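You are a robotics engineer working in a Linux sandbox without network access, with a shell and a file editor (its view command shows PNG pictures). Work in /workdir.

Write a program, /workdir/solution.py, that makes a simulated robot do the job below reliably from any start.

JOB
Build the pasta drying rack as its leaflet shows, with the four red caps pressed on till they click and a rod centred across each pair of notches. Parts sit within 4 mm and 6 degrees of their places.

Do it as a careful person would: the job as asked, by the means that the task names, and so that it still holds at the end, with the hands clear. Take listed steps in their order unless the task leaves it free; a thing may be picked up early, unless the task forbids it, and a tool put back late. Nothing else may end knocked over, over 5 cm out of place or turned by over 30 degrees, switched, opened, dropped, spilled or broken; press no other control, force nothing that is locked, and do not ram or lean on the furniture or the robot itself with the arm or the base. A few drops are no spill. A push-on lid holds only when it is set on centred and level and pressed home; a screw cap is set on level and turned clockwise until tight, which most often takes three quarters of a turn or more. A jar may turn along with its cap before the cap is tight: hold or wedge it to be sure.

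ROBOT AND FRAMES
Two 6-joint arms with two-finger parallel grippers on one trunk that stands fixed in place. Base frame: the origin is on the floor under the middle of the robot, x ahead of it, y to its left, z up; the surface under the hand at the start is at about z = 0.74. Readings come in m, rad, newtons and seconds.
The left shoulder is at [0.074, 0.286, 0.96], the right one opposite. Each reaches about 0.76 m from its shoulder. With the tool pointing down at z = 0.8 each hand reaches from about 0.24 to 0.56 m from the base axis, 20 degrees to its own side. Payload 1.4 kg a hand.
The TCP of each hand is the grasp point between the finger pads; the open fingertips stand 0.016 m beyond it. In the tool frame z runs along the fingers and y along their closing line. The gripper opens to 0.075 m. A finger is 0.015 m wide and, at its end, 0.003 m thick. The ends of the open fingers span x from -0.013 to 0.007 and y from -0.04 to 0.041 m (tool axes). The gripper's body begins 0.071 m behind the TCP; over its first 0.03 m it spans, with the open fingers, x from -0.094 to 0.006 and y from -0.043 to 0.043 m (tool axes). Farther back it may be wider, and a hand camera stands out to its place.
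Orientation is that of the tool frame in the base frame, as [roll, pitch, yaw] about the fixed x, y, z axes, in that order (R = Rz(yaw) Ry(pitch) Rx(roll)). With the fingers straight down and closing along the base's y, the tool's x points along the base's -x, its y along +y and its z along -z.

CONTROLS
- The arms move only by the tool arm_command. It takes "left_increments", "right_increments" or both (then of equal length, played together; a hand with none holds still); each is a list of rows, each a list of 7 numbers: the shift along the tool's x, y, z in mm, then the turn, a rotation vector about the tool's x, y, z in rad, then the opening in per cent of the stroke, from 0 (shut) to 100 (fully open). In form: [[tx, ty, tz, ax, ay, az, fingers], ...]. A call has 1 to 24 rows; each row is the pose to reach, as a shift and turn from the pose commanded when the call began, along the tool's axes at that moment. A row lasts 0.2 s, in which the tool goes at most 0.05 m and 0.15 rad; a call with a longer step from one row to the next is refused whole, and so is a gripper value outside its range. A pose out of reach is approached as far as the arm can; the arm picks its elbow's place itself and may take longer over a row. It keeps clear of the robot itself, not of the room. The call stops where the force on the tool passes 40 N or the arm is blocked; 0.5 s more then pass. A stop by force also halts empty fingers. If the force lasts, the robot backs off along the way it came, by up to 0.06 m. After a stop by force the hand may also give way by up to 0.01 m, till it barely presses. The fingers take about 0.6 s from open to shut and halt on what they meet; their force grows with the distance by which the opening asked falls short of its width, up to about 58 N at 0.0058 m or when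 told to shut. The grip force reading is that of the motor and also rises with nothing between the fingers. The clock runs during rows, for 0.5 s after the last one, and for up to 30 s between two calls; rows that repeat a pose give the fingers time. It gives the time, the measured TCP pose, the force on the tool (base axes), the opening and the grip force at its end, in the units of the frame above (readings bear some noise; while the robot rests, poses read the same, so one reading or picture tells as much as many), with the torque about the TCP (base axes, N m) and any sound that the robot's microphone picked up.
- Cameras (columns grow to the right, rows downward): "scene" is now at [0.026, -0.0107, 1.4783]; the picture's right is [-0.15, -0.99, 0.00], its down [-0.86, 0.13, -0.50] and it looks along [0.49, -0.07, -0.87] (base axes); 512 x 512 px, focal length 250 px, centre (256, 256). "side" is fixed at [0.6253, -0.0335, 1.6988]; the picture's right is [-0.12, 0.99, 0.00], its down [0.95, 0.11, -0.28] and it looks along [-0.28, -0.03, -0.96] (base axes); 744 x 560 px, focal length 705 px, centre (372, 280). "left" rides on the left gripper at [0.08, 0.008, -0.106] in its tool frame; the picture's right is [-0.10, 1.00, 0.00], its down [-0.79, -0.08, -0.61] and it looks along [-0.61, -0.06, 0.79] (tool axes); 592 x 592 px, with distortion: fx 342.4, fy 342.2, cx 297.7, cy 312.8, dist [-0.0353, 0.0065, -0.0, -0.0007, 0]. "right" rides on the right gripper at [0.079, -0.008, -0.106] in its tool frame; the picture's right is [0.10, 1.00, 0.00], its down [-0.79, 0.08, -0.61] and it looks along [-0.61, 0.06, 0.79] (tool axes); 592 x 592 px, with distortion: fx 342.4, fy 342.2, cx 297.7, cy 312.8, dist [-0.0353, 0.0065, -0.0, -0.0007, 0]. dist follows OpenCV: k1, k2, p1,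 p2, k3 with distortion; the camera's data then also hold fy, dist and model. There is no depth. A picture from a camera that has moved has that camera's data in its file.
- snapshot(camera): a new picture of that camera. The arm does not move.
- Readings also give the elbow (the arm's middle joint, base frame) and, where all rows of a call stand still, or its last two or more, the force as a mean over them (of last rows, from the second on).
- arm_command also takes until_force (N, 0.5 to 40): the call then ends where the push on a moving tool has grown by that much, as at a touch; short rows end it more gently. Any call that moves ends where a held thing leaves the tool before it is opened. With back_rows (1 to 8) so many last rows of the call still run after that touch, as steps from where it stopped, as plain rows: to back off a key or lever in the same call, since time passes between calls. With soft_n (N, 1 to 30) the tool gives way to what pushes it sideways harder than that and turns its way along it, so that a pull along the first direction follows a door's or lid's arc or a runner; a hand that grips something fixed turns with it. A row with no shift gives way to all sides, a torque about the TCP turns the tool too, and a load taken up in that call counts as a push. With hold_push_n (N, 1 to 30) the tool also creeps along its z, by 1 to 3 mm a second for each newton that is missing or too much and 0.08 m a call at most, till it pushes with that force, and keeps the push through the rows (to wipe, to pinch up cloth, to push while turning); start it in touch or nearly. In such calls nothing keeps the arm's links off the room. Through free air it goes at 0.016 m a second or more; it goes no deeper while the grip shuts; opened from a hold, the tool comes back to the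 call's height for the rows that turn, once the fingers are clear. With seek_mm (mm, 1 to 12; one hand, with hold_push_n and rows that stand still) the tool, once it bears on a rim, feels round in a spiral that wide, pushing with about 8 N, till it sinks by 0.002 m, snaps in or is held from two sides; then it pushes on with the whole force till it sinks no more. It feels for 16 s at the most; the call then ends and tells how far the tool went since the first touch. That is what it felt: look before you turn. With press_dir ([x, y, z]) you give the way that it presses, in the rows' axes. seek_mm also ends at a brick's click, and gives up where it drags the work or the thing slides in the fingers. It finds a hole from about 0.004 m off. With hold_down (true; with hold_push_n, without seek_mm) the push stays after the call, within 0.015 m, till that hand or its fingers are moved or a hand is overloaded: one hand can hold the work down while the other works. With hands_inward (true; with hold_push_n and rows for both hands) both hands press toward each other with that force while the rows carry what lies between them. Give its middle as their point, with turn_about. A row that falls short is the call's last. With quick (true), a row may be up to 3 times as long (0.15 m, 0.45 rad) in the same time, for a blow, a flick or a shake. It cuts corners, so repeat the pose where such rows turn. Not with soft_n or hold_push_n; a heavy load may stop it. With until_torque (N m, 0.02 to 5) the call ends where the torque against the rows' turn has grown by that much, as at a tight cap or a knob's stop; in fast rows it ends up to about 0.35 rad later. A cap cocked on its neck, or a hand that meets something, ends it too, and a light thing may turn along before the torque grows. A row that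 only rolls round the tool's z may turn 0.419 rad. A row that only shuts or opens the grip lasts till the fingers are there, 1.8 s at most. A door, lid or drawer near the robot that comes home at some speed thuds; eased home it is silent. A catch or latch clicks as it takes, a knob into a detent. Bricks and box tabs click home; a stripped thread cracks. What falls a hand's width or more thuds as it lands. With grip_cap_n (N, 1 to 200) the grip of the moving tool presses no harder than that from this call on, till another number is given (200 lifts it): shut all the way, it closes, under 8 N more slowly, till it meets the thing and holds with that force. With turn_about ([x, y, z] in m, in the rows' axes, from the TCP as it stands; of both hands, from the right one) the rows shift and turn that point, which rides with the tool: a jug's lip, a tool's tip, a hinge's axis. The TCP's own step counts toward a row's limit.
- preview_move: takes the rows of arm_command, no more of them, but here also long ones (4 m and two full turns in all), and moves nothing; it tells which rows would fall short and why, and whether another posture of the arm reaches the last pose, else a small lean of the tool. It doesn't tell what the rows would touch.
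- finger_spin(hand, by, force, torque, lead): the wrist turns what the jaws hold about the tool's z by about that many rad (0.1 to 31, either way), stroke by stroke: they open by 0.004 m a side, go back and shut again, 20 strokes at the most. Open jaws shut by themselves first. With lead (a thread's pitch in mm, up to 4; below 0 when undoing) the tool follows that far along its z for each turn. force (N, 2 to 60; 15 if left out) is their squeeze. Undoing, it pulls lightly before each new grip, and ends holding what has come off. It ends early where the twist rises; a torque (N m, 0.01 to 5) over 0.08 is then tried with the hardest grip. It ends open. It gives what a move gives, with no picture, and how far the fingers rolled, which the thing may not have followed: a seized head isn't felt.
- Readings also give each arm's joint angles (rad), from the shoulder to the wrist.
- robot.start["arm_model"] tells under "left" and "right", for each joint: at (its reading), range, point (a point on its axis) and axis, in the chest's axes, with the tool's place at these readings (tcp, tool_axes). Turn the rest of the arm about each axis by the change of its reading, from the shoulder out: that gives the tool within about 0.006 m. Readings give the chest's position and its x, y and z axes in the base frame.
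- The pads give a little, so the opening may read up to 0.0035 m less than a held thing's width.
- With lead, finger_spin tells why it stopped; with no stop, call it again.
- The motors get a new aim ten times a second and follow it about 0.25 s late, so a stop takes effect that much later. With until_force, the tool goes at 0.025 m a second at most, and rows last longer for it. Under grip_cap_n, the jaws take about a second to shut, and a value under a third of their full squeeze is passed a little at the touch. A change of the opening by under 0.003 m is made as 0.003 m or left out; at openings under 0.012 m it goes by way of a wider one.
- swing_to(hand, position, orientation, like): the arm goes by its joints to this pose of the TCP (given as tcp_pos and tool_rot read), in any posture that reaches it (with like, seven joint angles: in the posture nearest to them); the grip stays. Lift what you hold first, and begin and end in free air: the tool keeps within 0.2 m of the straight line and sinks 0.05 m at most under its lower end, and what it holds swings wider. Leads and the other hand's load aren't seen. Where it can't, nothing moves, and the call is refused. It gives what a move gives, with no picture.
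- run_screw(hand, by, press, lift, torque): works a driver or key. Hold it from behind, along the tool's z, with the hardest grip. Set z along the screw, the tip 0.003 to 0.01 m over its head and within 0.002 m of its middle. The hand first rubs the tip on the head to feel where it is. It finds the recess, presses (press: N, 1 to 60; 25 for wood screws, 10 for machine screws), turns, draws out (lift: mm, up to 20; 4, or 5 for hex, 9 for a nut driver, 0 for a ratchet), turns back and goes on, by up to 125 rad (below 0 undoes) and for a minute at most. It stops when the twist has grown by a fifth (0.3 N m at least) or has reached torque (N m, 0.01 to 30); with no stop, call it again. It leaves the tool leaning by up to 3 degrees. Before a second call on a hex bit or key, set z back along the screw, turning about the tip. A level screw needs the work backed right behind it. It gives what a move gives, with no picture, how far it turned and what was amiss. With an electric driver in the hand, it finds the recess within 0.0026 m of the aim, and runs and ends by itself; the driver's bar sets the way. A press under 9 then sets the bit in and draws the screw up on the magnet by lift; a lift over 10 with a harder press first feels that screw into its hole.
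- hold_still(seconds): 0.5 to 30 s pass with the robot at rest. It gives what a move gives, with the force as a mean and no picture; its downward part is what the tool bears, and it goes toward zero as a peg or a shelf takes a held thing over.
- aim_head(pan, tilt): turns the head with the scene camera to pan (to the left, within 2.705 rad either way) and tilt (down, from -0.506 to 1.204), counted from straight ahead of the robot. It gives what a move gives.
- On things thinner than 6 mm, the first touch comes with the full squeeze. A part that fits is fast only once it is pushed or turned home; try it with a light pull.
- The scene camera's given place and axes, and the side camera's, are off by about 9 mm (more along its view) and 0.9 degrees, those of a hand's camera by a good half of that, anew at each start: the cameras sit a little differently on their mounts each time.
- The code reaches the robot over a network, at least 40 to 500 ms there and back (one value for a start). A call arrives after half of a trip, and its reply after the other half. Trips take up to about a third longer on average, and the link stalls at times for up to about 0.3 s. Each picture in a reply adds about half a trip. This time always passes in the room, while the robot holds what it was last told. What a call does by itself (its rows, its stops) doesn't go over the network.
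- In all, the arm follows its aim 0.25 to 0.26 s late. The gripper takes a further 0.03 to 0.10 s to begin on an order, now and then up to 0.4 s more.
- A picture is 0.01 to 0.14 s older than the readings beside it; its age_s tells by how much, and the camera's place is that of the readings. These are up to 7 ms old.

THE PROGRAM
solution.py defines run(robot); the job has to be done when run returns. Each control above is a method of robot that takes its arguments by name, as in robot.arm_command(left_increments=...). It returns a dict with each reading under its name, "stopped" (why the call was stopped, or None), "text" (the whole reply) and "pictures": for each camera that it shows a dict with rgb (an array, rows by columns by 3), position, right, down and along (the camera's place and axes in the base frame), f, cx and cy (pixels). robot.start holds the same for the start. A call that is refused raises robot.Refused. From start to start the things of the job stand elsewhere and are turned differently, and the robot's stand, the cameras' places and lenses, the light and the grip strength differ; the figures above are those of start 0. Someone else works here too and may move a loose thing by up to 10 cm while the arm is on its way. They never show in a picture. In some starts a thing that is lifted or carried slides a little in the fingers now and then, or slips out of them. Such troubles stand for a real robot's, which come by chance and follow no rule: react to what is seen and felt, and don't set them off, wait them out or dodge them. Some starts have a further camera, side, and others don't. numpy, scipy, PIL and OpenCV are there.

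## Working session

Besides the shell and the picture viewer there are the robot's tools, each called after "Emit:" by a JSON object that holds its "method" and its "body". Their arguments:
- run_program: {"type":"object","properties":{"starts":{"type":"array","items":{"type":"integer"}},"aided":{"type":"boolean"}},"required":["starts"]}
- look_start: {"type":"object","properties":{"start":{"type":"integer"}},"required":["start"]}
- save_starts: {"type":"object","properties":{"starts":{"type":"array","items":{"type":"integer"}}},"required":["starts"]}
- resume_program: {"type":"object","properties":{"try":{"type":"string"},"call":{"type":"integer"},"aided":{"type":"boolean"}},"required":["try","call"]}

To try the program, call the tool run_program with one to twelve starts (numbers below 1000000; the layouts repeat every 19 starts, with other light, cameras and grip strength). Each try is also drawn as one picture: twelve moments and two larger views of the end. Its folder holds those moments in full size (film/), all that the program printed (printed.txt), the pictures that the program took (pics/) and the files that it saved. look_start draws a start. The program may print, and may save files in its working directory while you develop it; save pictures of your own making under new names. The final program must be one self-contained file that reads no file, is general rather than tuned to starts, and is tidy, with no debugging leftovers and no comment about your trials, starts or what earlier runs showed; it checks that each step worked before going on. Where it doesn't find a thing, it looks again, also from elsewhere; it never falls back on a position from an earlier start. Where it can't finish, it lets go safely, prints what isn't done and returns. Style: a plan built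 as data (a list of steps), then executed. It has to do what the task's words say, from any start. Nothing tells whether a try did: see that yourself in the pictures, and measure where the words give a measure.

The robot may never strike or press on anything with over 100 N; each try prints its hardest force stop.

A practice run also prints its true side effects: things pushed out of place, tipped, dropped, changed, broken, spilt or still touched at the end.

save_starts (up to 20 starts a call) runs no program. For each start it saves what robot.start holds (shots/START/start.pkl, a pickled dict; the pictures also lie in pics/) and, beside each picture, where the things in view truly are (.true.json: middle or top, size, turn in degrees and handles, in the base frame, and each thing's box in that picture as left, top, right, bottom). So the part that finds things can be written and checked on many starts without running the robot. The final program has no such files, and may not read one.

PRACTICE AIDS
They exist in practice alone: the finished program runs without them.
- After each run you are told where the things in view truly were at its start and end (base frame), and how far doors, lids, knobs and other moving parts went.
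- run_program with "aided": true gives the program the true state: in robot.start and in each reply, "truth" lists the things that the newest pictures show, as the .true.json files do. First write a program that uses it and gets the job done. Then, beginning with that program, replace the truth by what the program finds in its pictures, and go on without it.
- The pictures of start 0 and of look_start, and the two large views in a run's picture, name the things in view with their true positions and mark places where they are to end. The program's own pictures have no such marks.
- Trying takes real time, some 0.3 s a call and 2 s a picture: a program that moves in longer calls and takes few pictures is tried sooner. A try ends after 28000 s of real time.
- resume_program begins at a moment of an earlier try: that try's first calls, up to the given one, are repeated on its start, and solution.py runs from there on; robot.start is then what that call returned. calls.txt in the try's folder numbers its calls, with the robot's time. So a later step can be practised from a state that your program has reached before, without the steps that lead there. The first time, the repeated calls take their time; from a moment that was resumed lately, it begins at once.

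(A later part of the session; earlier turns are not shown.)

```bash
cd /workdir; cat src/h_search.py src/i_handle.py
```

```text
# ---------------------------------------------------------------- looking for the parts

LOOK_HEIGHT = 1.03
HEADROOM = Shape(OTHER, [box((0.15, 1.0), (-0.6, 0.6), (TABLE_Z, 0.965), 1.0)]), np.eye(4)
# Spots of the table to look at, each from so many sides.
SURVEY = {'right': [((0.29, -0.28), 1), ((0.28, -0.06), 1), ((0.45, -0.08), 4), ((0.6, -0.12), 1), ((0.45, -0.32), 2)],
          'left': [((0.42, 0.18), 2), ((0.45, -0.04), 4), ((0.29, 0.04), 1)]}


def lookouts(arm, spot, count, seed=0):
    """Joint vectors, as unlike each other as can be, from which the camera sees a spot well clear of the fingers."""
    options = []
    for swerve, tilt, slope in itertools.product(np.linspace(-0.45, 0.45, 7), np.linspace(0, 0.5, 6), (0.33, 0.12)):
        pose = hand_pose((0, 0, LOOK_HEIGHT), heading(spot - arm_root(arm.hand)[:2, 3]) + swerve, tilt)
        eye, ray = (pose @ arm.to_camera)[:3, 3], pose[:3, :3] @ [-slope, 0, 1]
        pose = shift(*(spot - (eye + ray * (TABLE_Z - eye[2]) / ray[2])[:2])) @ pose
        q = joints_for(arm.hand, pose)
        room = min(joint_room(q), 0.1) + min(pose[0, 3] - 0.22, 0) + 0.2 * slope - 0.001 * (abs(swerve) + tilt)
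        if joint_room(q) > 0.02:
            options.append((room, q))
    options.sort(key=lambda option: -option[0])
    options = np.array([q for room, q in options if room > options[0][0] - 0.03]).reshape(-1, 6)
    chosen = list(options[np.random.default_rng(seed).integers(len(options), size=1) if seed else slice(1)])
    while 0 < len(chosen) < count:
        chosen.append(options[np.linalg.norm(options[:, None] - chosen, axis=2).min(1).argmax()])
    return chosen


def look_at(arm, spots):
    """Views of some spots of the table, each from as many sides as it says. The arm stays above everything."""
    world, views = arm.world, []
    goals = [q for spot, count in spots for q in lookouts(arm, np.array(spot), count, world.searches)]
    try:
        while goals:
            world.headroom = [HEADROOM] if views or not world.furniture else []
            arm.grip = STROKE if world.headroom else arm.grip
            arm.travel(goals.pop(joint_distance(np.array(goals), arm.q).argmin()))
            views.append(arm.picture(keep=True))
    finally:
        world.headroom = []
    return views


def find_base(world, views):
    """Finds the base and, by it, the errors of the arms' readings."""
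    sightings = [(view, world.base_holes(view)) for view in views]
    sightings = [(view, *found) for view, found in sightings if found]
    note('sightings', [view.stance.hand[0] for view, _, _ in sightings])  #dev
    before = world.belief.save()
    while all(sum(view.stance.hand == hand for view, _, _ in sightings) >= 2 for hand in SIDE):
        world.seated['base'] = Part(world.belief, BASES, sightings[0][2], [0.05, 0.05, 2e-4, 0.001, 0.001, 0.2])
        errors = world.calibrate([(view, pixels) for view, pixels, _ in sightings])
        note('errors', errors.round(1))  #dev
        if errors.max() < 0.8:
            world.parts = [world.base]
            return
        world.belief.restore(before)
        del sightings[errors.argmax()]
    raise Trouble('the base is not seen well enough')


def survey(world):
    """Looks the table over from above and finds all the parts, those that may hide others first."""
    views = []
    for hand, spots in SURVEY.items():
        own = look_at(world.arms[hand], spots)
        world.arms[hand].find_camera(own)
        views += own
    world.searches += 1
    flush(Recorder.current)  #dev
    if not world.parts:
        find_base(world, views)
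    for kind in (RAILS, RODS, POSTS, CAPS):
        world.discover(views, kind)
        if len(world.all(kind)) < kind.count:
            raise Trouble(f'not every {kind.name} is seen')
        if kind is POSTS and not world.furniture:
            world.add_furniture(views)
    world.worktop = ConvexHull(np.vstack([carry(part.pose, part.shape.skin)[:, :2] for part in world.parts])).equations
    truth_check(world)  #dev


def search(world, part):
    """Finds a lost part again: round where it last was, else anywhere on the table."""
    spot, views = part.pose[:2, 3], []
    arms = sorted((arm for arm in world.arms.values() if not arm.load),
                  key=lambda arm: np.linalg.norm(arm_root(arm.hand)[:2, 3] - spot))
    rounds = [(arm, [(spot, 4)]) for arm in arms] + [(arm, SURVEY[arm.hand]) for arm in arms]
    for (arm, spots), needed in zip(rounds, np.linspace(0.74, 0.58, len(rounds))):
        world.searches += 1
        new = look_at(arm, spots)
        views += new
        world.take_stock(new)
        if new and world.find_again(views, part, needed):
            truth_check(world, [part])  #dev
            return
    raise Trouble(f'a {part.kind.name} is not found again')

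# ---------------------------------------------------------------- taking parts and laying them down

# How far things may shift: on the table, in the closing fingers, in the shut fingers, and when they are let go.
NUDGE = np.array([0.004, 0.004, 1e-4, 1e-4, 1e-4, 0.03])
CLOSING = np.array([0.001, 0.002, 0.001, 0.015, 0.015, 0.02])
SLIDING = np.array([0.003, 0.0002, 0.004, 0.002, 0.06, 0.002])
RELEASE = np.array([0.002, 0.002, 0.002, 0.02, 0.02, 0.02])
PLAY = {'post': [0, 0, 0, 0.008, 0.008, 0], 'rail': [0.001, 0.001, 0, 0.008, 0, 0.008],
        'cap': [0.001, 0.001, 0, 0.008, 0.008, 0], 'rod': [0, 0.001, 0.001, 0.008, 0, 0]}
PADS = np.array([-0.003, 0, 0.006])


def about_pads(part, sigma):
    """Shifts and turns of a held part about the finger pads, in the part's own axes."""
    return adjoint(inverse(part.local) @ shift(*PADS)) * sigma


def note_held(arm, part):
    """Takes in that the fingers have shut on a part, and that their flat pads hold its axis midway between them."""
    arm.load, arm.clicked, part.origin = part, False, part.pose
    part.hand_over(arm.stance, np.zeros(6))
    part.loosen(about_pads(part, CLOSING))
    for z in carry(inverse(part.local), PADS)[2] + np.array([-0.05, 0.05]):
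        arm.world.belief.tie(part, z * UP, arm.stance, 0, [1, 5e-4, 1])


def tie_down(world, part, seat):
    """Takes in that a part's key points meet the things that bear it in a seat."""
    sigma = np.array([0.003 if part.kind is RODS else 3e-4, 3e-4, 3e-4])
    for name, point in seat.marks:
        mark = carry(world.seated[name].pose, point)
        key = min(HANDLING[part.kind.name].keys, key=lambda key: np.linalg.norm(carry(part.pose, key) - mark))
        world.belief.tie(part, key, world.seated[name], point, sigma)


def allow_play(world):
    """The rack is loosely jointed, and settles a little differently each time that it is touched."""
    seated = [part for part in world.parts if part.seat]
    for part in seated:
        part.loosen(PLAY[part.kind.name])
    for part in seated:
        tie_down(world, part, part.seat)


def see_rack(world, view, *others):
    """Follows the rack, which may have been nudged, in a view. Tells for each part in sight whether it is there."""
    def nudged():
        world.base.loosen(NUDGE)
        allow_play(world)

    parts = [*world.seated.values(), *others]
    seen = world.track(view, parts, nudged)
    note('  rack', ''.join({None: '.', True: 'o', False: 'X'}[seen.get(p)] for p in parts))  #dev
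    return seen


def see_load(arm, view):
    """Follows the load, which may have slid down in the fingers, in a view."""
    part = arm.load
    if arm.emptied:
        raise Trouble(f'the {part.kind.name} has slipped out')
    down = np.r_[-UP @ part.pose[:3, :3], 0, 0, 0]
    drops = np.arange(0, 0.07 if part.kind is POSTS else 0.01, 0.012)
    before = part.local  #dev
    seen = arm.world.track(view, [part], *(partial(part.loosen, about_pads(part, SLIDING), drop * down)
                                           for drop in drops)).get(part)
    note('  load', seen, mm(untwist(inverse(shift(*PADS)) @ part.local @ inverse(before) @ shift(*PADS))), 'opening', mm(arm.opening))  #dev
    return seen


def home_in(arm, look, goal, points, tolerance):
    """Creeps down to the pose goal(), looking after each step, till some points of the tool's frame are over their
    places within the tolerance. That is eased where the arm does not settle so finely."""
    for steps in range(20):
        look()
        miss = carry(arm.pose, points()) - carry(goal(), points())
        height, aside = miss[:, 2].min(), np.linalg.norm(miss[:, :2], axis=1).max()
        note('  miss', mm(miss))  #dev
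        if aside < tolerance * max(1, steps / 5) and -0.0035 < height < 0.004:
            return
        arm.check_free()
        arm.steer(shift(z=max(height - 0.005, 0) if height > -0.002 else 0.008) @ goal(), points(), height > 0)
    raise Trouble(f'the {arm.hand} arm does not settle')


def take_hold(arm, part, grip, spin):
    """Grips a part where it is."""
    handling, world = handling_of(part), arm.world

    def grasp(height):
        return shift(z=height) @ part.pose @ turn(2, spin) @ grip

    def look(hidden_will_do=True):
        seen = world.track(arm.picture(), [part], lambda: part.loosen(part.kind.sigma)).get(part)
        if not (seen or seen is None and hidden_will_do):
            world.lose(part)
            raise Trouble(f'the {part.kind.name} is not where it was')

    arm.grip = handling.opening
    arm.travel(arm.readings_for(grasp(handling.wait)))
    look(False)
    arm.glide(grasp(handling.aim + 0.007))
    home_in(arm, look, lambda: grasp(handling.aim), lambda: [PADS], 0.0015)
    arm.steer(grasp(0.004), [PADS])
    arm.steer(grasp(0), [PADS])
    look()
    note('  at grasp', mm(arm.pose[:3, 3] - grasp(0)[:3, 3]))  #dev
    if np.linalg.norm((arm.pose - grasp(0))[:3, 3]) > 0.008:
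        raise Trouble(f'the fingers are not round the {part.kind.name}')
    arm.set_grip(0)
    note('  shut', mm(arm.opening), mm(arm.pose[:3, 3] - grasp(0)[:3, 3]))  #dev
    if abs(arm.opening - handling.width + 0.0015) > 0.002:
        world.lose(part)
        raise Trouble(f'the fingers shut to {arm.opening:.4f} m on the {part.kind.name}')
    note_held(arm, part)


def lift(arm):
    arm.rise(HANDLING[arm.load.kind.name].wait)
    see_load(arm, arm.picture())


def let_go(arm):
    """Opens the fingers and draws them up clear of the part that they held."""
    handling, arm.load = handling_of(arm.load), None
    arm.set_grip(handling.opening)
    arm.rise(handling.wait)


def release_at(arm, spot):
    """Carries the load to a spot and lets it go there."""
    part, world, handling = arm.load, arm.world, handling_of(arm.load)
    _, spin = best_spin(arm, Scene(world.pieces([part])), spot, inverse(part.local), handling, handling.wait)
    spot, in_hole = spot @ turn(2, spin), part.kind is POSTS and spot[2, 2] > 0.9
    hover = 0.008 + TENON * in_hole

    def goal(height):
        return shift(z=height) @ spot @ inverse(part.local)

    def points():
        return carry(part.local, handling.keys)

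    def look():
        view = arm.picture()
        see_rack(world, view)
        see_load(arm, view)

    arm.travel(arm.readings_for(goal(handling.wait)))
    look()
    arm.glide(goal(hover + 0.01))
    home_in(arm, look, lambda: goal(hover), points, 0.001 if in_hole else 0.003)
    arm.steer(goal(-0.002), points(), False)
    part.put(None, spot, part.kind.sigma)
    let_go(arm)


def lay_down(arm, spot):
    """Leaves the load on a spot, and looks whether it has stayed there."""
    part, world = arm.load, arm.world
    release_at(arm, spot)
    if not world.track(arm.picture(), [part]).get(part):
        world.lose(part)
        raise Trouble(f'the {part.kind.name} does not lie where it was put')
    truth_check(world, [part])  #dev


# ---------------------------------------------------------------- setting parts in their seats

HOVER = 0.005
SEAT_TOLERANCE = {'post': [0.005, 0.005, 0.003], 'rail': [0.005, 0.005, 0.003], 'cap': [0.005, 0.005, 0.0015],
                  'rod': [0.0026, 0.004, 0.003]}
PRESSES = (8, 14, 20, 26, 26)
# Where to try a part on its seat, along the camera's line of sight and across it.
PECKS = 0.002 * np.array([(0, 0)] + sorted(itertools.product((0, -1, 1, -2, 2), (0, 1, -1)),
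                                           key=lambda peck: np.hypot(peck[0], 1.2 * peck[1])))


def seat_pose(world, seat, height=0.0):
    """The pose of a part in its seat, or so high above it, by where the things that bear it stand now."""
    keys = np.array(HANDLING[seat.kind.name].keys)
    marks = np.array([carry(world.seated[name].pose, point + height * UP) for name, point in seat.marks])
    pose = world.base.pose @ seat.place
    have, want = pose[:3, :3] @ unit(keys[1] - keys[0]), unit(marks[1] - marks[0])
    pose = twist(np.r_[0, 0, 0, np.cross(have, want)]) @ pose
    return shift(*(marks - carry(pose, keys)).mean(0)) @ pose


def seat_misses(world, part, seat):
    """How far a part's key points are from their places in a seat, whichever way round it lies."""
    keys = HANDLING[part.kind.name].keys
    have, want = carry(part.pose, keys), carry(seat_pose(world, seat), keys)
    return min(have - want, have[::-1] - want, key=np.linalg.norm)


def has_entered(world, part, seat):
    misses = seat_misses(world, part, seat)
    return -0.01 < misses[:, 2].max() < HANDLING[seat.kind.name].depth - 0.005 and np.abs(misses[:, :2]).max() < 0.01


def sits_right(world, part, seat):
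    note('  left', mm(seat_misses(world, part, seat)))  #dev
    return (np.abs(seat_misses(world, part, seat)) < SEAT_TOLERANCE[seat.kind.name]).all()


def note_seated(world, part, seat):
    part.hand_over(world.base, np.zeros(6))
    part.seat, world.seated[seat.name] = seat, part
    tie_down(world, part, seat)
    truth_check(world, [part])  #dev


class Fitting:
    """An arm that sets its load into a seat."""

    def __init__(self, arm, seat):
        self.arm, self.seat, self.part, self.world = arm, seat, arm.load, arm.world
        self.handling, self.aside = handling_of(arm.load), np.eye(4)
        score, self.spin = best_spin(arm, Scene(self.world.pieces([self.part])), seat_pose(self.world, seat),
                                     inverse(self.part.local), self.handling, self.handling.depth + OVER_SEAT)
        if self.is_in():
            self.spin = heading((inverse(seat_pose(self.world, seat)) @ self.part.pose)[:2, 0])
        elif score == -np.inf:
            lay_down(arm, self.part.origin)
            raise Trouble(f'the {seat.kind.name} does not sit well enough in the fingers')

    def goal(self, height):
        """The tool's pose with the load so high above its seat."""
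        return self.aside @ seat_pose(self.world, self.seat, height) @ turn(2, self.spin) @ inverse(self.part.local)

    def ahead(self):
        """The level direction in which the camera looks."""
        return unit(self.goal(0)[:3, :3] @ [-1, 0, 1] * [1, 1, 0])

    def points(self):
        return carry(self.part.local, self.handling.keys)

    def misses(self):
        return seat_misses(self.world, self.part, self.seat)

    def height(self):
        return self.misses()[:, 2].max()

    def is_in(self):
        return has_entered(self.world, self.part, self.seat) or self.part.kind is CAPS and self.arm.clicked

    def look(self):
        view = self.arm.picture()
        seen = see_rack(self.world, view)
        see_load(self.arm, view)
        return seen

    def lower(self, height):
        self.arm.steer(self.goal(height), self.points(), False)

    def approach(self):
        """Brings the load over its seat, and makes sure of the rack: from farther back, if it is out of sight."""
        arm = self.arm
        allow_play(self.world)
        for back in (0.0, 0.07):
            arm.travel(arm.readings_for(shift(*-back * self.ahead()) @ self.goal(self.handling.depth + OVER_SEAT)))
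            seen = list(self.look().values())
            if seen:
                break
        if not seen or np.mean(seen) < 0.5:
            self.world.lose(self.world.base)
            raise Trouble('the rack is not where it was')
        if back:
            arm.travel(arm.readings_for(self.goal(self.handling.depth + OVER_SEAT)))

    def enter(self):
        """Tries the load on its seat, and round about it, till it goes in."""
        depth = self.handling.depth
        for peck in PECKS:
            self.aside = shift(*carry(turn(2, heading(self.ahead())), [*peck, 0]))
            self.arm.glide(self.goal(depth + HOVER + 0.011), 0.008)
            home_in(self.arm, self.look, lambda: self.goal(depth + HOVER), self.points, 0.0009)
            self.lower(max(depth - 0.01, self.handling.floor))
            self.look()
            note('  entered', mm(self.misses()))  #dev
            truth_check(self.world, [self.part])  #dev
            if self.is_in():
                return
            allow_play(self.world)
        self.arm.glide(self.goal(depth + OVER_SEAT), 0.008)
        raise Trouble(f'the {self.seat.kind.name} does not go in')

    def sink(self):
        """Lowers the load by stages till it is home, or with a rod till it is centred just over the notches' floors."""
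        floor = self.handling.floor
        for _ in range(6):
            if self.height() < floor + 0.003 and (self.part.kind is not RODS or abs(self.misses()[0, 0]) < 0.0012):
                return
            self.lower(max(self.height() - 0.012, floor))
            if self.height() < floor + 0.007:
                self.look()
            note('  sunk', mm(self.misses()))  #dev

    def press_on(self):
        """Presses the load straight down with growing force till it clicks."""
        arm = self.arm
        lead = np.clip(arm.aim - arm.q, *arm.lags)
        for force in PRESSES:
            if arm.clicked:
                break
            aim = arm.readings_for(self.goal(max(self.height() - 0.002, -0.001)))
            with suppress(Trouble):
                arm.command([aim + lead + arm.yield_to(force, self.part.pose[:3, 3])])
            note('  pressed', force, mm(arm.pose[:3, 3] - self.goal(0)[:3, 3]), Recorder.current.last[arm.hand + '_force'], [l for l in Recorder.current.last['text'].splitlines() if not l.startswith(('left', 'right', 'clock', 'chest', 'head'))])  #dev

    def finish(self):
        """Brings the entered load home, lets go, and looks whether it has stayed in its seat."""
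        arm, part, world = self.arm, self.part, self.world
        (self.press_on if part.kind is CAPS else self.sink)()
        clicked = part.kind is CAPS and arm.clicked
        if part.kind is not RODS:
            arm.relax()
        part.hand_over(world.base, RELEASE)
        let_go(arm)
        allow_play(world)
        if part.kind is RODS and self.is_in():
            tie_down(world, part, self.seat)
        if not see_rack(world, arm.picture(), part).get(part) and not clicked:
            world.lose(part)
            raise Trouble(f'the {part.kind.name} is not seen in its seat')
        if not sits_right(world, part, self.seat) and not clicked:
            raise Trouble(f'the {part.kind.name} does not sit right')
        note_seated(world, part, self.seat)
```

```bash
cd /workdir; cat src/y_steps.py src/z_plan.py src/x_dev.py src/zz_dev.py; cat tmp/st.py tmp/fa.py
```

```text
# ---------------------------------------------------------------- the steps

# A seat has its part's pose on the base and, for each key point of the part, the thing and the point that it meets.
Seat = namedtuple('Seat', 'name kind place marks')
CORNER_NAMES = dict(zip(('far left', 'far right', 'near left', 'near right'), CORNERS))
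SEATS = (
    [Seat(f'{name} post', POSTS, shift(x, y), [('base', [x, y, z]) for z in (-TENON, 0.02)])
     for name, (x, y) in CORNER_NAMES.items()]
    + [Seat(f'{row} rail', RAILS, shift(x, 0, POST_BODY),
            [(f'{row} {end} post', [0, 0, POST_BODY]) for end in ('right', 'left')])
       for row, x in (('far', HOLE_X), ('near', -HOLE_X))]
    + [Seat(f'{name} cap', CAPS, shift(x, y, POST_BODY + RAIL_HEIGHT),
            [(f'{name} post', [0, 0, POST_BODY + RAIL_HEIGHT + z]) for z in (0, 0.01)])
       for name, (x, y) in CORNER_NAMES.items()]
    + [Seat(f'rod {number}', RODS, shift(0, y, POST_BODY + NOTCH_FLOOR + ROD_RADIUS) @ turn(1, np.pi / 2),
            [(f'{row} rail', [0, y, NOTCH_FLOOR + ROD_RADIUS]) for row in ('near', 'far')])
       for number, y in enumerate(NOTCHES, 1)])


def seats_for(kind):
    return [seat for seat in SEATS if seat.kind is kind]


def loose(world, kind):
    return [part for part in world.all(kind) if not part.seat]


def on_rack(world, part):
    x, y, z = carry(inverse(world.base.pose), part.pose[:3, 3])
    return abs(x) < 0.1 and abs(y) < 0.14 and (z > 0.1 or part.kind is POSTS)


def seat_holds(world, pieces, seat):
    """How much worse than the best one each arm and grip is for a seat."""
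    rise = HANDLING[seat.kind.name].depth + OVER_SEAT
    scores = holds(world, pieces, seat.kind, world.base.pose @ seat.place, rise)[0]
    return scores - max(scores.max(), -9)


def foresee(world, seat, without):
    """The pieces that will stand about when it comes to a seat, but for the rails that lie loose now."""
    filled = itertools.takewhile(lambda other: other is not seat and other.kind is not CAPS, SEATS)
    return world.pieces(world.all(POSTS) + world.all(RAILS) + [without]) + [
        (other.kind.shape, world.base.pose @ other.place) for other in filled]


def within_reach(world, part, later, there, rise=None):
    here = holds(world, later + [(part.shape, part.pose)], part.kind, part.pose, rise)
    return choose_grasp(world, part, here, there).score > AWKWARD


def lay_over(world, part, later, there, spots=None):
    """Moves a part to a spot from which it is more easily taken on. Tells whether there was such a spot."""
    now = world.pieces([part])
    _, choice, spot = choose_layover(world, part, spots or free_spots(world, now, part.kind), now, later, there)
    if not choice or np.linalg.norm((spot - part.pose)[:3, 3]) < 0.01:
        return False
    note(' layover', describe(choice), mm(spot[:3, 3]))  #dev
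    take_hold(*choice[1:])
    lift(choice.arm)
    lay_down(choice.arm, spot)
    return True


def turn_over(world, part):
    """Stands a fallen rail or cap up again, or brings a fallen post or rod within reach if it is not."""
    seat = next(seat for seat in seats_for(part.kind) if seat.name not in world.seated)
    for _ in range(3):
        if part.kind in (RAILS, CAPS) and part.pose[2, 2] > 0.9:
            return
        choice, spot = choose_turnover(world, part, world.base.pose @ seat.place)
        if not choice:
            return
        note(' turn over', describe(choice), mm(untwist(spot)))  #dev
        take_hold(*choice[1:])
        lift(choice.arm)
        release_at(choice.arm, spot)
        world.lose(part)
        search(world, part)


def put_back(world):
    for arm in world.arms.values():
        if arm.load:
            lay_down(arm, arm.load.origin)


def clear_caps(world):
    """Fetches the caps that the rack would stand in the way of."""
    put_back(world)
    seat = seats_for(CAPS)[-1]
    for cap in loose(world, CAPS):
        later = foresee(world, seat, cap)
        there = seat_holds(world, later, seat)
        if not within_reach(world, cap, later, there, 0.15):
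            lay_over(world, cap, later, there)


def clear_rails(world):
    """Moves the rails out from under the trunk, if the posts would stand in the way of doing that later."""
    put_back(world)
    first, second = sorted(loose(world, RAILS), key=lambda rail: -rail.pose[0, 3])
    laters = [foresee(world, seat, None) for seat in seats_for(RAILS)]
    far, near = ((later, seat_holds(world, later, seat)) for later, seat in zip(laters, seats_for(RAILS)))
    if within_reach(world, first, *far) and (within_reach(world, second, *near) or choose_layover(
            world, second, free_spots(world, laters[1], RAILS), laters[1], *near)[0] > 2 * AWKWARD):
        return
    if first.pose[2, 3] < TABLE_Z + BASE_HEIGHT / 2:
        lay_over(world, first, *far, [world.base.pose @ shift(x) for x in (0, -0.015)])
    for _ in range(3):
        if within_reach(world, second, *near) or not lay_over(world, second, *near):
            break


def choose_part(world, seat):
    """The best grasp of a loose part for a seat. One that lies on the rack comes first, one out of reach is moved."""
    for _ in range(3):
        pieces, parts = world.pieces(), loose(world, seat.kind)
        astray = [part for part in parts if on_rack(world, part)]
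        astray = [part for part in astray if has_entered(world, part, seat)] or astray
        parts, there = astray or parts, seat_holds(world, world.pieces(astray), seat)
        choices = [choose_grasp(world, part, holds(world, pieces, part.kind, part.pose), there) for part in parts]
        choices += [choose_flat_grasp(world, choice.part, choice.part.pose, world.base.pose @ seat.place)
                    for choice in choices if choice.part.fallen and choice.score == -np.inf]
        choices.sort(key=lambda choice: -choice.score - 5 * choice.part.fallen)
        if choices[0].score > AWKWARD or seat.kind not in (RAILS, CAPS) or not any(
                lay_over(world, choice.part, world.pieces([choice.part]), there)
                for choice in choices if choice.score < AWKWARD):
            break
    if choices[0].score == -np.inf:
        raise Trouble(f'no arm can bring a {seat.kind.name} there')
    note(' choice', describe(choices[0]))  #dev
    return choices[0]


def fit_part(world, seat):
    """Sets a part in a seat: the one in hand, the one that is there already, or the handiest loose one."""
    if seat.name in world.seated:
        return
    for part in loose(world, seat.kind):
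        if not part.parent or part.parent is world.base:
            if has_entered(world, part, seat) and sits_right(world, part, seat):
                return note_seated(world, part, seat)
    arm = next((arm for arm in world.arms.values() if arm.load), None)
    if not arm:
        _, arm, part, grip, spin = choose_part(world, seat)
        take_hold(arm, part, grip, spin)
        if not has_entered(world, part, seat):
            lift(arm)
    fitting = Fitting(arm, seat)
    if not fitting.is_in():
        fitting.approach()
        fitting.enter()
    fitting.finish()


def check_rack(world):
    """Looks the caps and rods over from several sides, after fitting again those that an earlier look found amiss."""
    seats = seats_for(CAPS) + seats_for(RODS)
    for seat in seats:
        fit_part(world, seat)
    views = [view for arm in world.arms.values() for view in look_at(arm, [(world.base.pose[:2, 3], 2)])]
    allow_play(world)
    for view in views:
        see_rack(world, view)
    for seat in seats:
        part = world.seated[seat.name]
        seen = world.agreement(views, part) > 0.4
        note('  check', seat.name, world.agreement(views, part), mm(seat_misses(world, part, seat)))  #dev
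        if not seen or part.kind is RODS and not sits_right(world, part, seat):
            world.seated.pop(seat.name).seat = None
        if not seen:
            world.lose(part)
    truth_check(world)  #dev
    amiss = [seat.name for seat in seats if seat.name not in world.seated]
    if amiss:
        raise Trouble(f'not in place: {", ".join(amiss)}')


def withdraw(world):
    """Puts down what the hands hold and takes them out of the way."""
    put_back(world)
    for arm in world.arms.values():
        arm.rest()

# ---------------------------------------------------------------- the plan

Step = namedtuple('Step', 'text action arguments attempts')


def make_plan():
    return [Step('find the parts', survey, (), 3),
            Step('bring the caps within reach', clear_caps, (), 4),
            Step('bring the rails within reach', clear_rails, (), 4),
            *(Step(f'fit the {seat.name}', fit_part, (seat,), 6) for seat in SEATS),
            Step('check the rack', check_rack, (), 4),
            Step('take the hands away', withdraw, (), 3)]


def wake(robot):
    """The world with both arms in it, each lifted a little and told where it is."""
    world = World()
    world.arms = {hand: Arm(robot, world, hand) for hand in SIDE}
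    for arm in world.arms.values():
        arm.swing(arm.q - [0, 0.2, 0, 0, 0, 0])
    return world


def recover(world):
    """After trouble: notes what has left the fingers, draws the empty hands up, finds what is lost and turns over
    what has fallen."""
    for arm in world.arms.values():
        if arm.emptied:
            world.lose(arm.load)
            arm.load.fallen, arm.load = True, None
        if not arm.load and not arm.resting:
            arm.draw_up()
    while world.lost:
        search(world, world.lost[0])
    for part in list(world.parts):
        if part.fallen and not part.seat and not any(arm.load for arm in world.arms.values()):
            turn_over(world, part)


def carry_out(robot, world, step):
    for arm in world.arms.values():
        arm.snags.clear()
    for attempt in range(step.attempts):
        try:
            if attempt:
                recover(world)
            step.action(world, *step.arguments)
            return True
        except (Trouble, robot.Refused) as trouble:
            print(f'{step.text}: {trouble}')
            note('TROUBLE', step.text, trouble)  #dev
    return False


def run(robot):
    robot = Recorder(robot)  #dev
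    plan = make_plan()
    world = wake(robot) if not RESUME else None
    for number, step in enumerate(plan):
        if RESUME and number < RESUME[1]: continue  #dev
        world = checkpoint(robot, world, number, step)  #dev
        if not carry_out(robot, world, step):
            print('Not done:', '; '.join(left.text for left in plan[number:]))
            world.lost.clear()
            carry_out(robot, world, plan[-1])
            break
    checkpoint(robot, world, len(plan), None)  #dev

import pickle, time, os, io, sys, traceback
np.set_printoptions(precision=4, suppress=True, linewidth=220)
RESUME = None
STOP_AT = 99
NOTES = []
DROP_IN = []
DROP = {}
VERBOSE = int(os.environ.get("V", 0))
class Recorder:
    current = None
    def __init__(self, robot):
        self.robot, self.start, self.Refused, self.log = robot, robot.start, robot.Refused, []
        self.count = 0; self.offline = type(robot).__name__ == 'Replay'
        self.keep('start', {}, robot.start); Recorder.current = self; self.last = robot.start; self.truth = robot.start.get('truth')
    def keep(self, name, args, r):
        d = {k: v for k, v in r.items() if k != 'pictures'}
        d['pics'] = {c: {k: v for k, v in p.items() if k != 'rgb'} for c, p in r.get('pictures', {}).items()}
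        self.log.append((name, args, d))
    def __getattr__(self, name):
        def call(**args):
            r = getattr(self.robot, name)(**args); self.keep(name, args, r); self.count += 1; self.last = r
            self.truth = r.get('truth', self.truth)
            return r
        return call
def note(*a):
    def f(x):
        if isinstance(x, (float, np.floating)): return '%.4g' % x
        return str(x)
    line = '[%d] ' % (Recorder.current.count if Recorder.current else 0) + ' '.join(map(f, a))
    NOTES.append(line)
    if Recorder.current.offline: print(line, flush=True)
def describe(c): return '%s %.2f %s tilt %d spin %.2f' % (c.arm.hand, c.score, mm(c.part.pose[:3, 3]), round(np.degrees(np.arctan2((c.part.kind.rest @ c.grip)[0, 2], -(c.part.kind.rest @ c.grip)[2, 2]))), c.spin) + (' end' if c.part.kind is RODS and c.grip[2, 3] < -0.05 else '')
def mm(v): return (np.asarray(v) * 1000).round(1).tolist()
def named():
    g = globals(); out = {k: v for k, v in g.items() if isinstance(v, (Shape, Kind, Seat)) or (isinstance(v, type) and v.__module__ == Shape.__module__)}
    out.update({'SEAT%d' % k: s for k, s in enumerate(SEATS)}); out.update({'FINGER%d' % s: FINGERS[s] for s in FINGERS}); return out
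def flush(robot):
    if robot.offline: return
    open('notes.txt', 'w').write('\n'.join(NOTES) + '\n'); pickle.dump(robot.log, open('log.pkl', 'wb'))
class Halt(BaseException): pass
def checkpoint(robot, world, number, step):
    names = named()
    if world is None:
        class U(pickle.Unpickler):
            def persistent_load(self, k): return robot if k == 'robot' else names[k]
        world, count = U(open(RESUME[0], 'rb')).load(); robot.count = count
        for a in world.arms.values(): a.__dict__.setdefault('clicked', False); a.__dict__.setdefault('snags', [])
        for p in world.parts: p.__dict__.setdefault('fallen', p.__dict__.get('dropped', False))
        world.__dict__.setdefault('ours', True)
        for shape, _ in world.furniture: shape.corners = np.vstack([s.corners for s in shape.solids])
    DROP.update(step=number, carried=0.0)
    note('=====', number, step.text if step else 'end', 'clock', [l[2]['clock'] for l in robot.log if 'clock' in l[2]][-1], 'cpu', time.process_time())
    if not robot.offline:
        ids = {id(v): k for k, v in names.items()}; ids[id(robot)] = 'robot'
        class P(pickle.Pickler):
            def persistent_id(self, o): return ids.get(id(o))
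        with open('state%02d.pkl' % number, 'wb') as f: P(f).dump((world, robot.count))
    flush(robot)
    if number >= STOP_AT: raise Halt()
    return world

def truth_check(world, parts=None):
    T = Recorder.current.truth
    if not T: return
    T = T['things'] if isinstance(T, dict) else T
    tb = [x for x in T if x['name'] == 'rack base']
    M = shift(*tb[0]['centre'][:2]) @ turn(2, np.radians((tb[0]['yaw'] + 180) % 180 - 90)) @ BASES.rest @ inverse(world.base.pose) if tb else np.eye(4)
    out = []
    for p in parts or world.parts[1:]:
        c = carry(M @ p.pose, [0, 0, {'post': 0.081, 'rod': 0, 'rail': 0.011, 'cap': 0.0105, 'base': -0.014}[p.kind.name]])
        out.append(p.kind.name + str(mm(min([c - x['centre'] for x in T], key=np.linalg.norm))))
    note('truth', *out)

real_run = run
def run(robot):
    try:
        real_run(robot)
    except Halt:
        pass
    except Exception:
        note(traceback.format_exc()); print(traceback.format_exc()[-700:])
    flush(Recorder.current)

real_command = Arm.command
def command(self, aims):
    if not DROP_IN or self.load is None or self.grip > 0: return real_command(self, aims)
    if 'plan' not in DROP:
        rng = np.random.default_rng(int(1e6 * np.abs(Recorder.current.start['left_joint angles']).sum()))
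        DROP['plan'] = {int(rng.integers(a, b + 1)): d or rng.uniform(0.03, 0.42) for a, b, d in DROP_IN}; note('drop plan', DROP['plan'])
    aims, last = list(aims), self.aim
    for k, aim in enumerate(aims):
        DROP['carried'] += np.linalg.norm((links(self.hand, aim)[-1] - links(self.hand, last)[-1])[:3, 3]); last = aim
        if DROP['carried'] > DROP['plan'].get(DROP['step'], 99):
            del DROP['plan'][DROP['step']]
            self.grip = 0.0
            if k: real_command(self, aims[:k])
            self.grip = self.opening + 0.008; real_command(self, (aims[k:] + 3 * aims[-1:])[:4]); self.grip = 0; real_command(self, [self.aim] * 5)
            note('DROP', self.load.kind.name, mm(self.load.pose[:3, 3]), 'opening', self.opening)
            self.swing(self.q)
            raise Trouble('dev drop')
    real_command(self, aims)
Arm.command = command
"""load(run, step) -> G, W with the present source"""
import sys,os,pickle; sys.path.insert(0,'/workdir'); import replay,numpy as np
def load(run,step):
    if 'World' not in replay.G: replay.setup()
    G=replay.G; names=G['named']()
    class U(pickle.Unpickler):
        def persistent_load(self,k): return None if k=='robot' else names[k]
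    W,c=U(open('/workdir/runs/%s/state%02d.pkl'%(run,step),'rb')).load()
    G['note']=lambda *a:print(*a)
    return G,W
"""at(run, step, n) stops at the find_again/take_stock with call count n"""
import sys,os; sys.path.insert(0,'/workdir'); import replay,cv2,numpy as np
def at(run,step,n,own=True,which=0):
    replay.setup('/workdir/runs/%s/solution.py'%run if own else None); G=replay.G; n0=G['note']; G['note']=lambda *a:None
    tr=G['World'].find_again; got=[]
    def f(self,views,part,*a):
        if G['Recorder'].current.count==n:
            got.append((self,views,part))
            if len(got)>which: raise G['Halt']()
        return tr(self,views,part,*a)
    G['World'].find_again=f; replay.play(run,step,step+1); G['World'].find_again=tr; G['note']=n0
    return (G,)+got[-1]
def things(G):
    T=G['Recorder'].current.truth; return T['things'] if isinstance(T,dict) else T
def crops(G,views,point,r=30,size=240):
    out=[]
    for v in views:
        c=v.pixels(G['carry'](G['inverse'](v.pose),point))
        M=np.array([[size/(2*r),0,size/2-c[0]*size/(2*r)],[0,size/(2*r),size/2-c[1]*size/(2*r)]])
        out.append(cv2.warpAffine((255*(v.rgb[...,::-1]/255.)**0.6).astype('uint8'),M,(size,size),flags=cv2.INTER_CUBIC))
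    return np.hstack(out)
```

```bash
cd /workdir; cat replay.py; cat tmp/dd.sh; ls tmp | head -100; ls runs | tail -30; cat tmp/s.py; cat tmp/drops.py
```

```text
"""replay.py RUN [from step] [stop step] : runs the present source on the replies recorded in a run.  env OV=n1,n2 saves overlays"""
import sys, os, glob, json, pickle, cv2
sys.path.insert(0, '/workdir'); import build
G = {'__name__': 'sol'}
def setup(own=None):
    import os; F = "/tmp/sol%d.py" % os.getpid()
    open(F, "w").write(open(own).read() if own else build.source()); exec(compile(open(F).read(), F, "exec"), G)
class Replay:
    class Refused(Exception): pass
    def __init__(self, run):
        self.dir = '/workdir/runs/' + run; self.log = pickle.load(open(self.dir + '/log.pkl', 'rb'))
        self.files = sorted(glob.glob(self.dir + '/pics/*.png'), key=lambda f: int(os.path.basename(f).split('_')[0])); self.first = int(open(self.dir + '/notes.txt').readline().split(']')[0][1:]) if 'RESUME = None' not in open(self.dir + '/solution.py').read() else 0
        snaps = [k for k, l in enumerate(self.log) if k and l[2]['pics']]; files = self.files[len(self.files) - len(snaps):]; self.file = dict(zip(snaps, files))
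        self.start = self.reply(0)
    def reply(self, k):
        r = dict(self.log[k][2]); r['pictures'] = {c: dict(p) for c, p in r['pics'].items()}
        if k in self.file:
            for p in r['pictures'].values(): p['rgb'] = cv2.imread(self.file[k])[:, :, ::-1].copy()
        return r
    def __getattr__(self, name):
        def call(**a):
            k = G['Recorder'].current.count + 1 - self.first
            if k >= len(self.log) or self.log[k][0] != name: print('DIVERGED at', k + self.first, name); raise G['Halt']()
            return self.reply(k)
        return call
def overlay(W, view, parts=None, scale=2):
    np = G['np']; inverse, carry = G['inverse'], G['carry']
    im = cv2.resize((255 * (view.rgb[..., ::-1] / 255.) ** 0.6).astype('uint8'), None, fx=scale, fy=scale, interpolation=cv2.INTER_CUBIC)
    for p in parts or W.parts:
        rel = inverse(view.pose) @ p.pose; o = view.outline(p.shape, rel, W.surroundings(view, [p]))
        if not len(o.points): continue
        px = view.pixels(carry(rel, o.points)); off, st = view.edges(px, o.normals); c = view.parts_colours(px + o.normals * off[:, None], o) if hasattr(view, 'parts_colours') else (lambda a, b: (a > 0.2) | (b > 0.5))(*view.contrasts(px + o.normals * off[:, None], o, 2))
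        for a, e, s, k in zip(px, off, st, c):
            col = (0, 255, 0) if abs(e) < 0.8 and s > 2.5 and k > 0.2 else (255, 255, 0) if abs(e) < 0.8 and s > 2.5 else (255, 0, 255)
            cv2.circle(im, tuple(((a + 0.5) * scale * 16 - 8).astype(int)), int(14 * scale ** 0.3), col, -1, cv2.LINE_AA, 4)
    return im
def play(run, first=0, stop=99):
    if first: G['RESUME'] = ('/workdir/runs/%s/state%02d.pkl' % (run, first), first)
    else: G['RESUME'] = None
    import re; m = re.search(r'DROP_IN = (.*)', open('/workdir/runs/%s/solution.py' % run).read()); G['DROP_IN'] = eval(m.group(1)) if m else []; G['DROP'].clear()
    G['STOP_AT'] = stop; G['run'](Replay(run))
def hook(wanted):
    track = G['World'].track
    def tracked(self, view, part, *a, **k):
        r = track(self, view, part, *a, **k); n = G['Recorder'].current.count
        if n in wanted: cv2.imwrite('/workdir/tmp/ov%d.png' % n, overlay(self, view, scale=int(os.environ.get('SC', 2))))
        return r
    G['World'].track = tracked
if __name__ == '__main__':
    setup('/workdir/runs/%s/solution.py' % sys.argv[1] if os.environ.get('OWN') else None)
    if os.environ.get('OV'): hook([int(x) for x in os.environ['OV'].split(',')])
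    play(sys.argv[1], *map(int, sys.argv[2:]))
#!/bin/bash
# dd.sh args... : dry runs on two CPUs
export OMP_NUM_THREADS=1 OPENBLAS_NUM_THREADS=1
cd /workdir; printf '%s\n' "$@" | xargs -P 2 -n 1 python3 tmp/dry.py 2>&1 | grep -E "^[0-9]|Error" | sort -n
a.png
a.txt
b.txt
c1.py
c2.py
cal1.pkl
cal1.py
cal2.pkl
cal2.py
cal3.py
cal4.py
cal5.pkl
cal5.py
capfit.pkl
col.py
crop.py
d1.txt
d2.txt
d3.py
d4.py
dd.sh
drops.py
dry.py
e1.py
e2.py
e3.py
e4.py
e5.py
e6.py
e7.py
ed.py
f1.py
f2.py
fa.py
fin.py
force.py
fr.py
h1.py
h2.py
h3.py
h4.py
j.py
k1.py
kin.py
l1.py
lag.py
lay.py
ld.py
leaf.png
lp.py
m.png
m0.png
m1.py
m2.png
mont.py
mv.py
n.sh
o.txt
o0.txt
o1 2 3.txt
o1.txt
o2.txt
o39.txt
o4 5 6.txt
o41.txt
ov.py
ov441.png
ov444.png
ov446.png
ov458.png
ov49.png
ov59.png
ov61.png
ov83.png
ov85.png
ov89.png
ov91.png
ov94.png
p1.py
p2.py
p3.py
pic.py
probe_tail.py
q1.py
q2.py
q3.py
reach.py
rect.py
s.py
s1.py
scene0.png
side0.png
sides0.png
sides1.png
sides2.png
slides.py
solution_022.py
st.py
sv.py
t.py
027_start17
027_start7
027_start8
028_start18
028_start8
028_start9
029_start38
029_start39
029_start40
029_start41
029_start44
029_start46
029_start47
029_start48
029_start50
029_start51
029_start55
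029_start56
030_start51
031_start57
031_start58
031_start59
031_start60
031_start61
031_start62
031_start63
031_start64
031_start65
031_start66
099_start12
"""s.py NNN : summary of the tries of a run"""
import sys,glob,re,pickle,numpy as np
for pat in sys.argv[1:]:
  for d in sorted(glob.glob('/workdir/runs/%s*'%pat),key=lambda d:(d[:17],int(d.split('start')[-1]))):
    try: L=open(d+'/notes.txt').read().splitlines()
    except Exception: print(d,'no notes'); continue
    step=None; out=[]; ent={}; X={}
    for l in L:
        m=re.search(r'===== (\d+) .*clock ([\d.]+) cpu ([\d.]+)',l)
        if m: last=step; step=int(m.group(1)); clock=m.group(2),m.group(3); continue
        n=l.split(']')[0]+']'
        if 'entered' in l: ent[step]=ent.get(step,0)+1
        if re.search(r'rack \S*X',l): X[step]=X.get(step,0)+1
        if 'load False' in l: out.append('%d%s%s'%(step,n,' '.join(l.split()[1:3])))
        m=re.search(r'load True \[(.*?)\]',l)
        if m:
            v=np.array(eval(m.group(1)))
            if np.abs(v[:3]).max()>2.5 or np.abs(v[3:]).max()>45: out.append('%d%sslid%s'%(step,n,v.round().astype(int).tolist()))
        if 'layover' in l: out.append('%d%slay'%(step,n))
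        if 'heard' in l and 'snap' not in l: out.append('%d%s%s'%(step,n,re.search(r'heard[^\']*',l).group(0)))
        if 'blocked' in l: out.append('%d%sblocked'%(step,n))
        if 'TROUBLE' in l: out.append('\n    %d%s'%(step,l[:170]))
        if 'Traceback' in l: out.append('\n    EXC '+L[-2][:200])
    print(d.split('/')[-1],'last',last,'t',clock,'pecks',{k:v for k,v in ent.items() if v>1},'X',X,' '.join(out))
import sys,glob,re,pickle,numpy as np
for d in sorted(glob.glob('/workdir/runs/%s*'%sys.argv[1])):
    L=open(d+'/notes.txt').read().splitlines(); log=pickle.load(open(d+'/log.pkl','rb')); print('==',d.split('/')[-1])
    on=False; best=None
    for l in L:
        n=l.split(']')[0][1:]
        if 'DROP' in l or ('left the tool' in l and 'TROUBLE' in l): on=True; print(l[:100])
        if not on: continue
        if ' guess ' in l:
            s=float(l.split()[-1])
            if best is None or best[2]!=n or s>best[0]:
                if best and best[2]!=n: print('   ',best[1])
                best=(s,'[%s] best %s'%(n,'['+l.split('] [')[-1]),n)
            continue
        if best: print('   ',best[1]); best=None
        if '=====' in l: on=False; print('    ->',l[:60]); continue
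        if any(k in l for k in ('TROUBLE','choice','gone','layover','entered')) and 'dev drop' not in l and 'left the tool' not in l: print('   ',l[:130])
```

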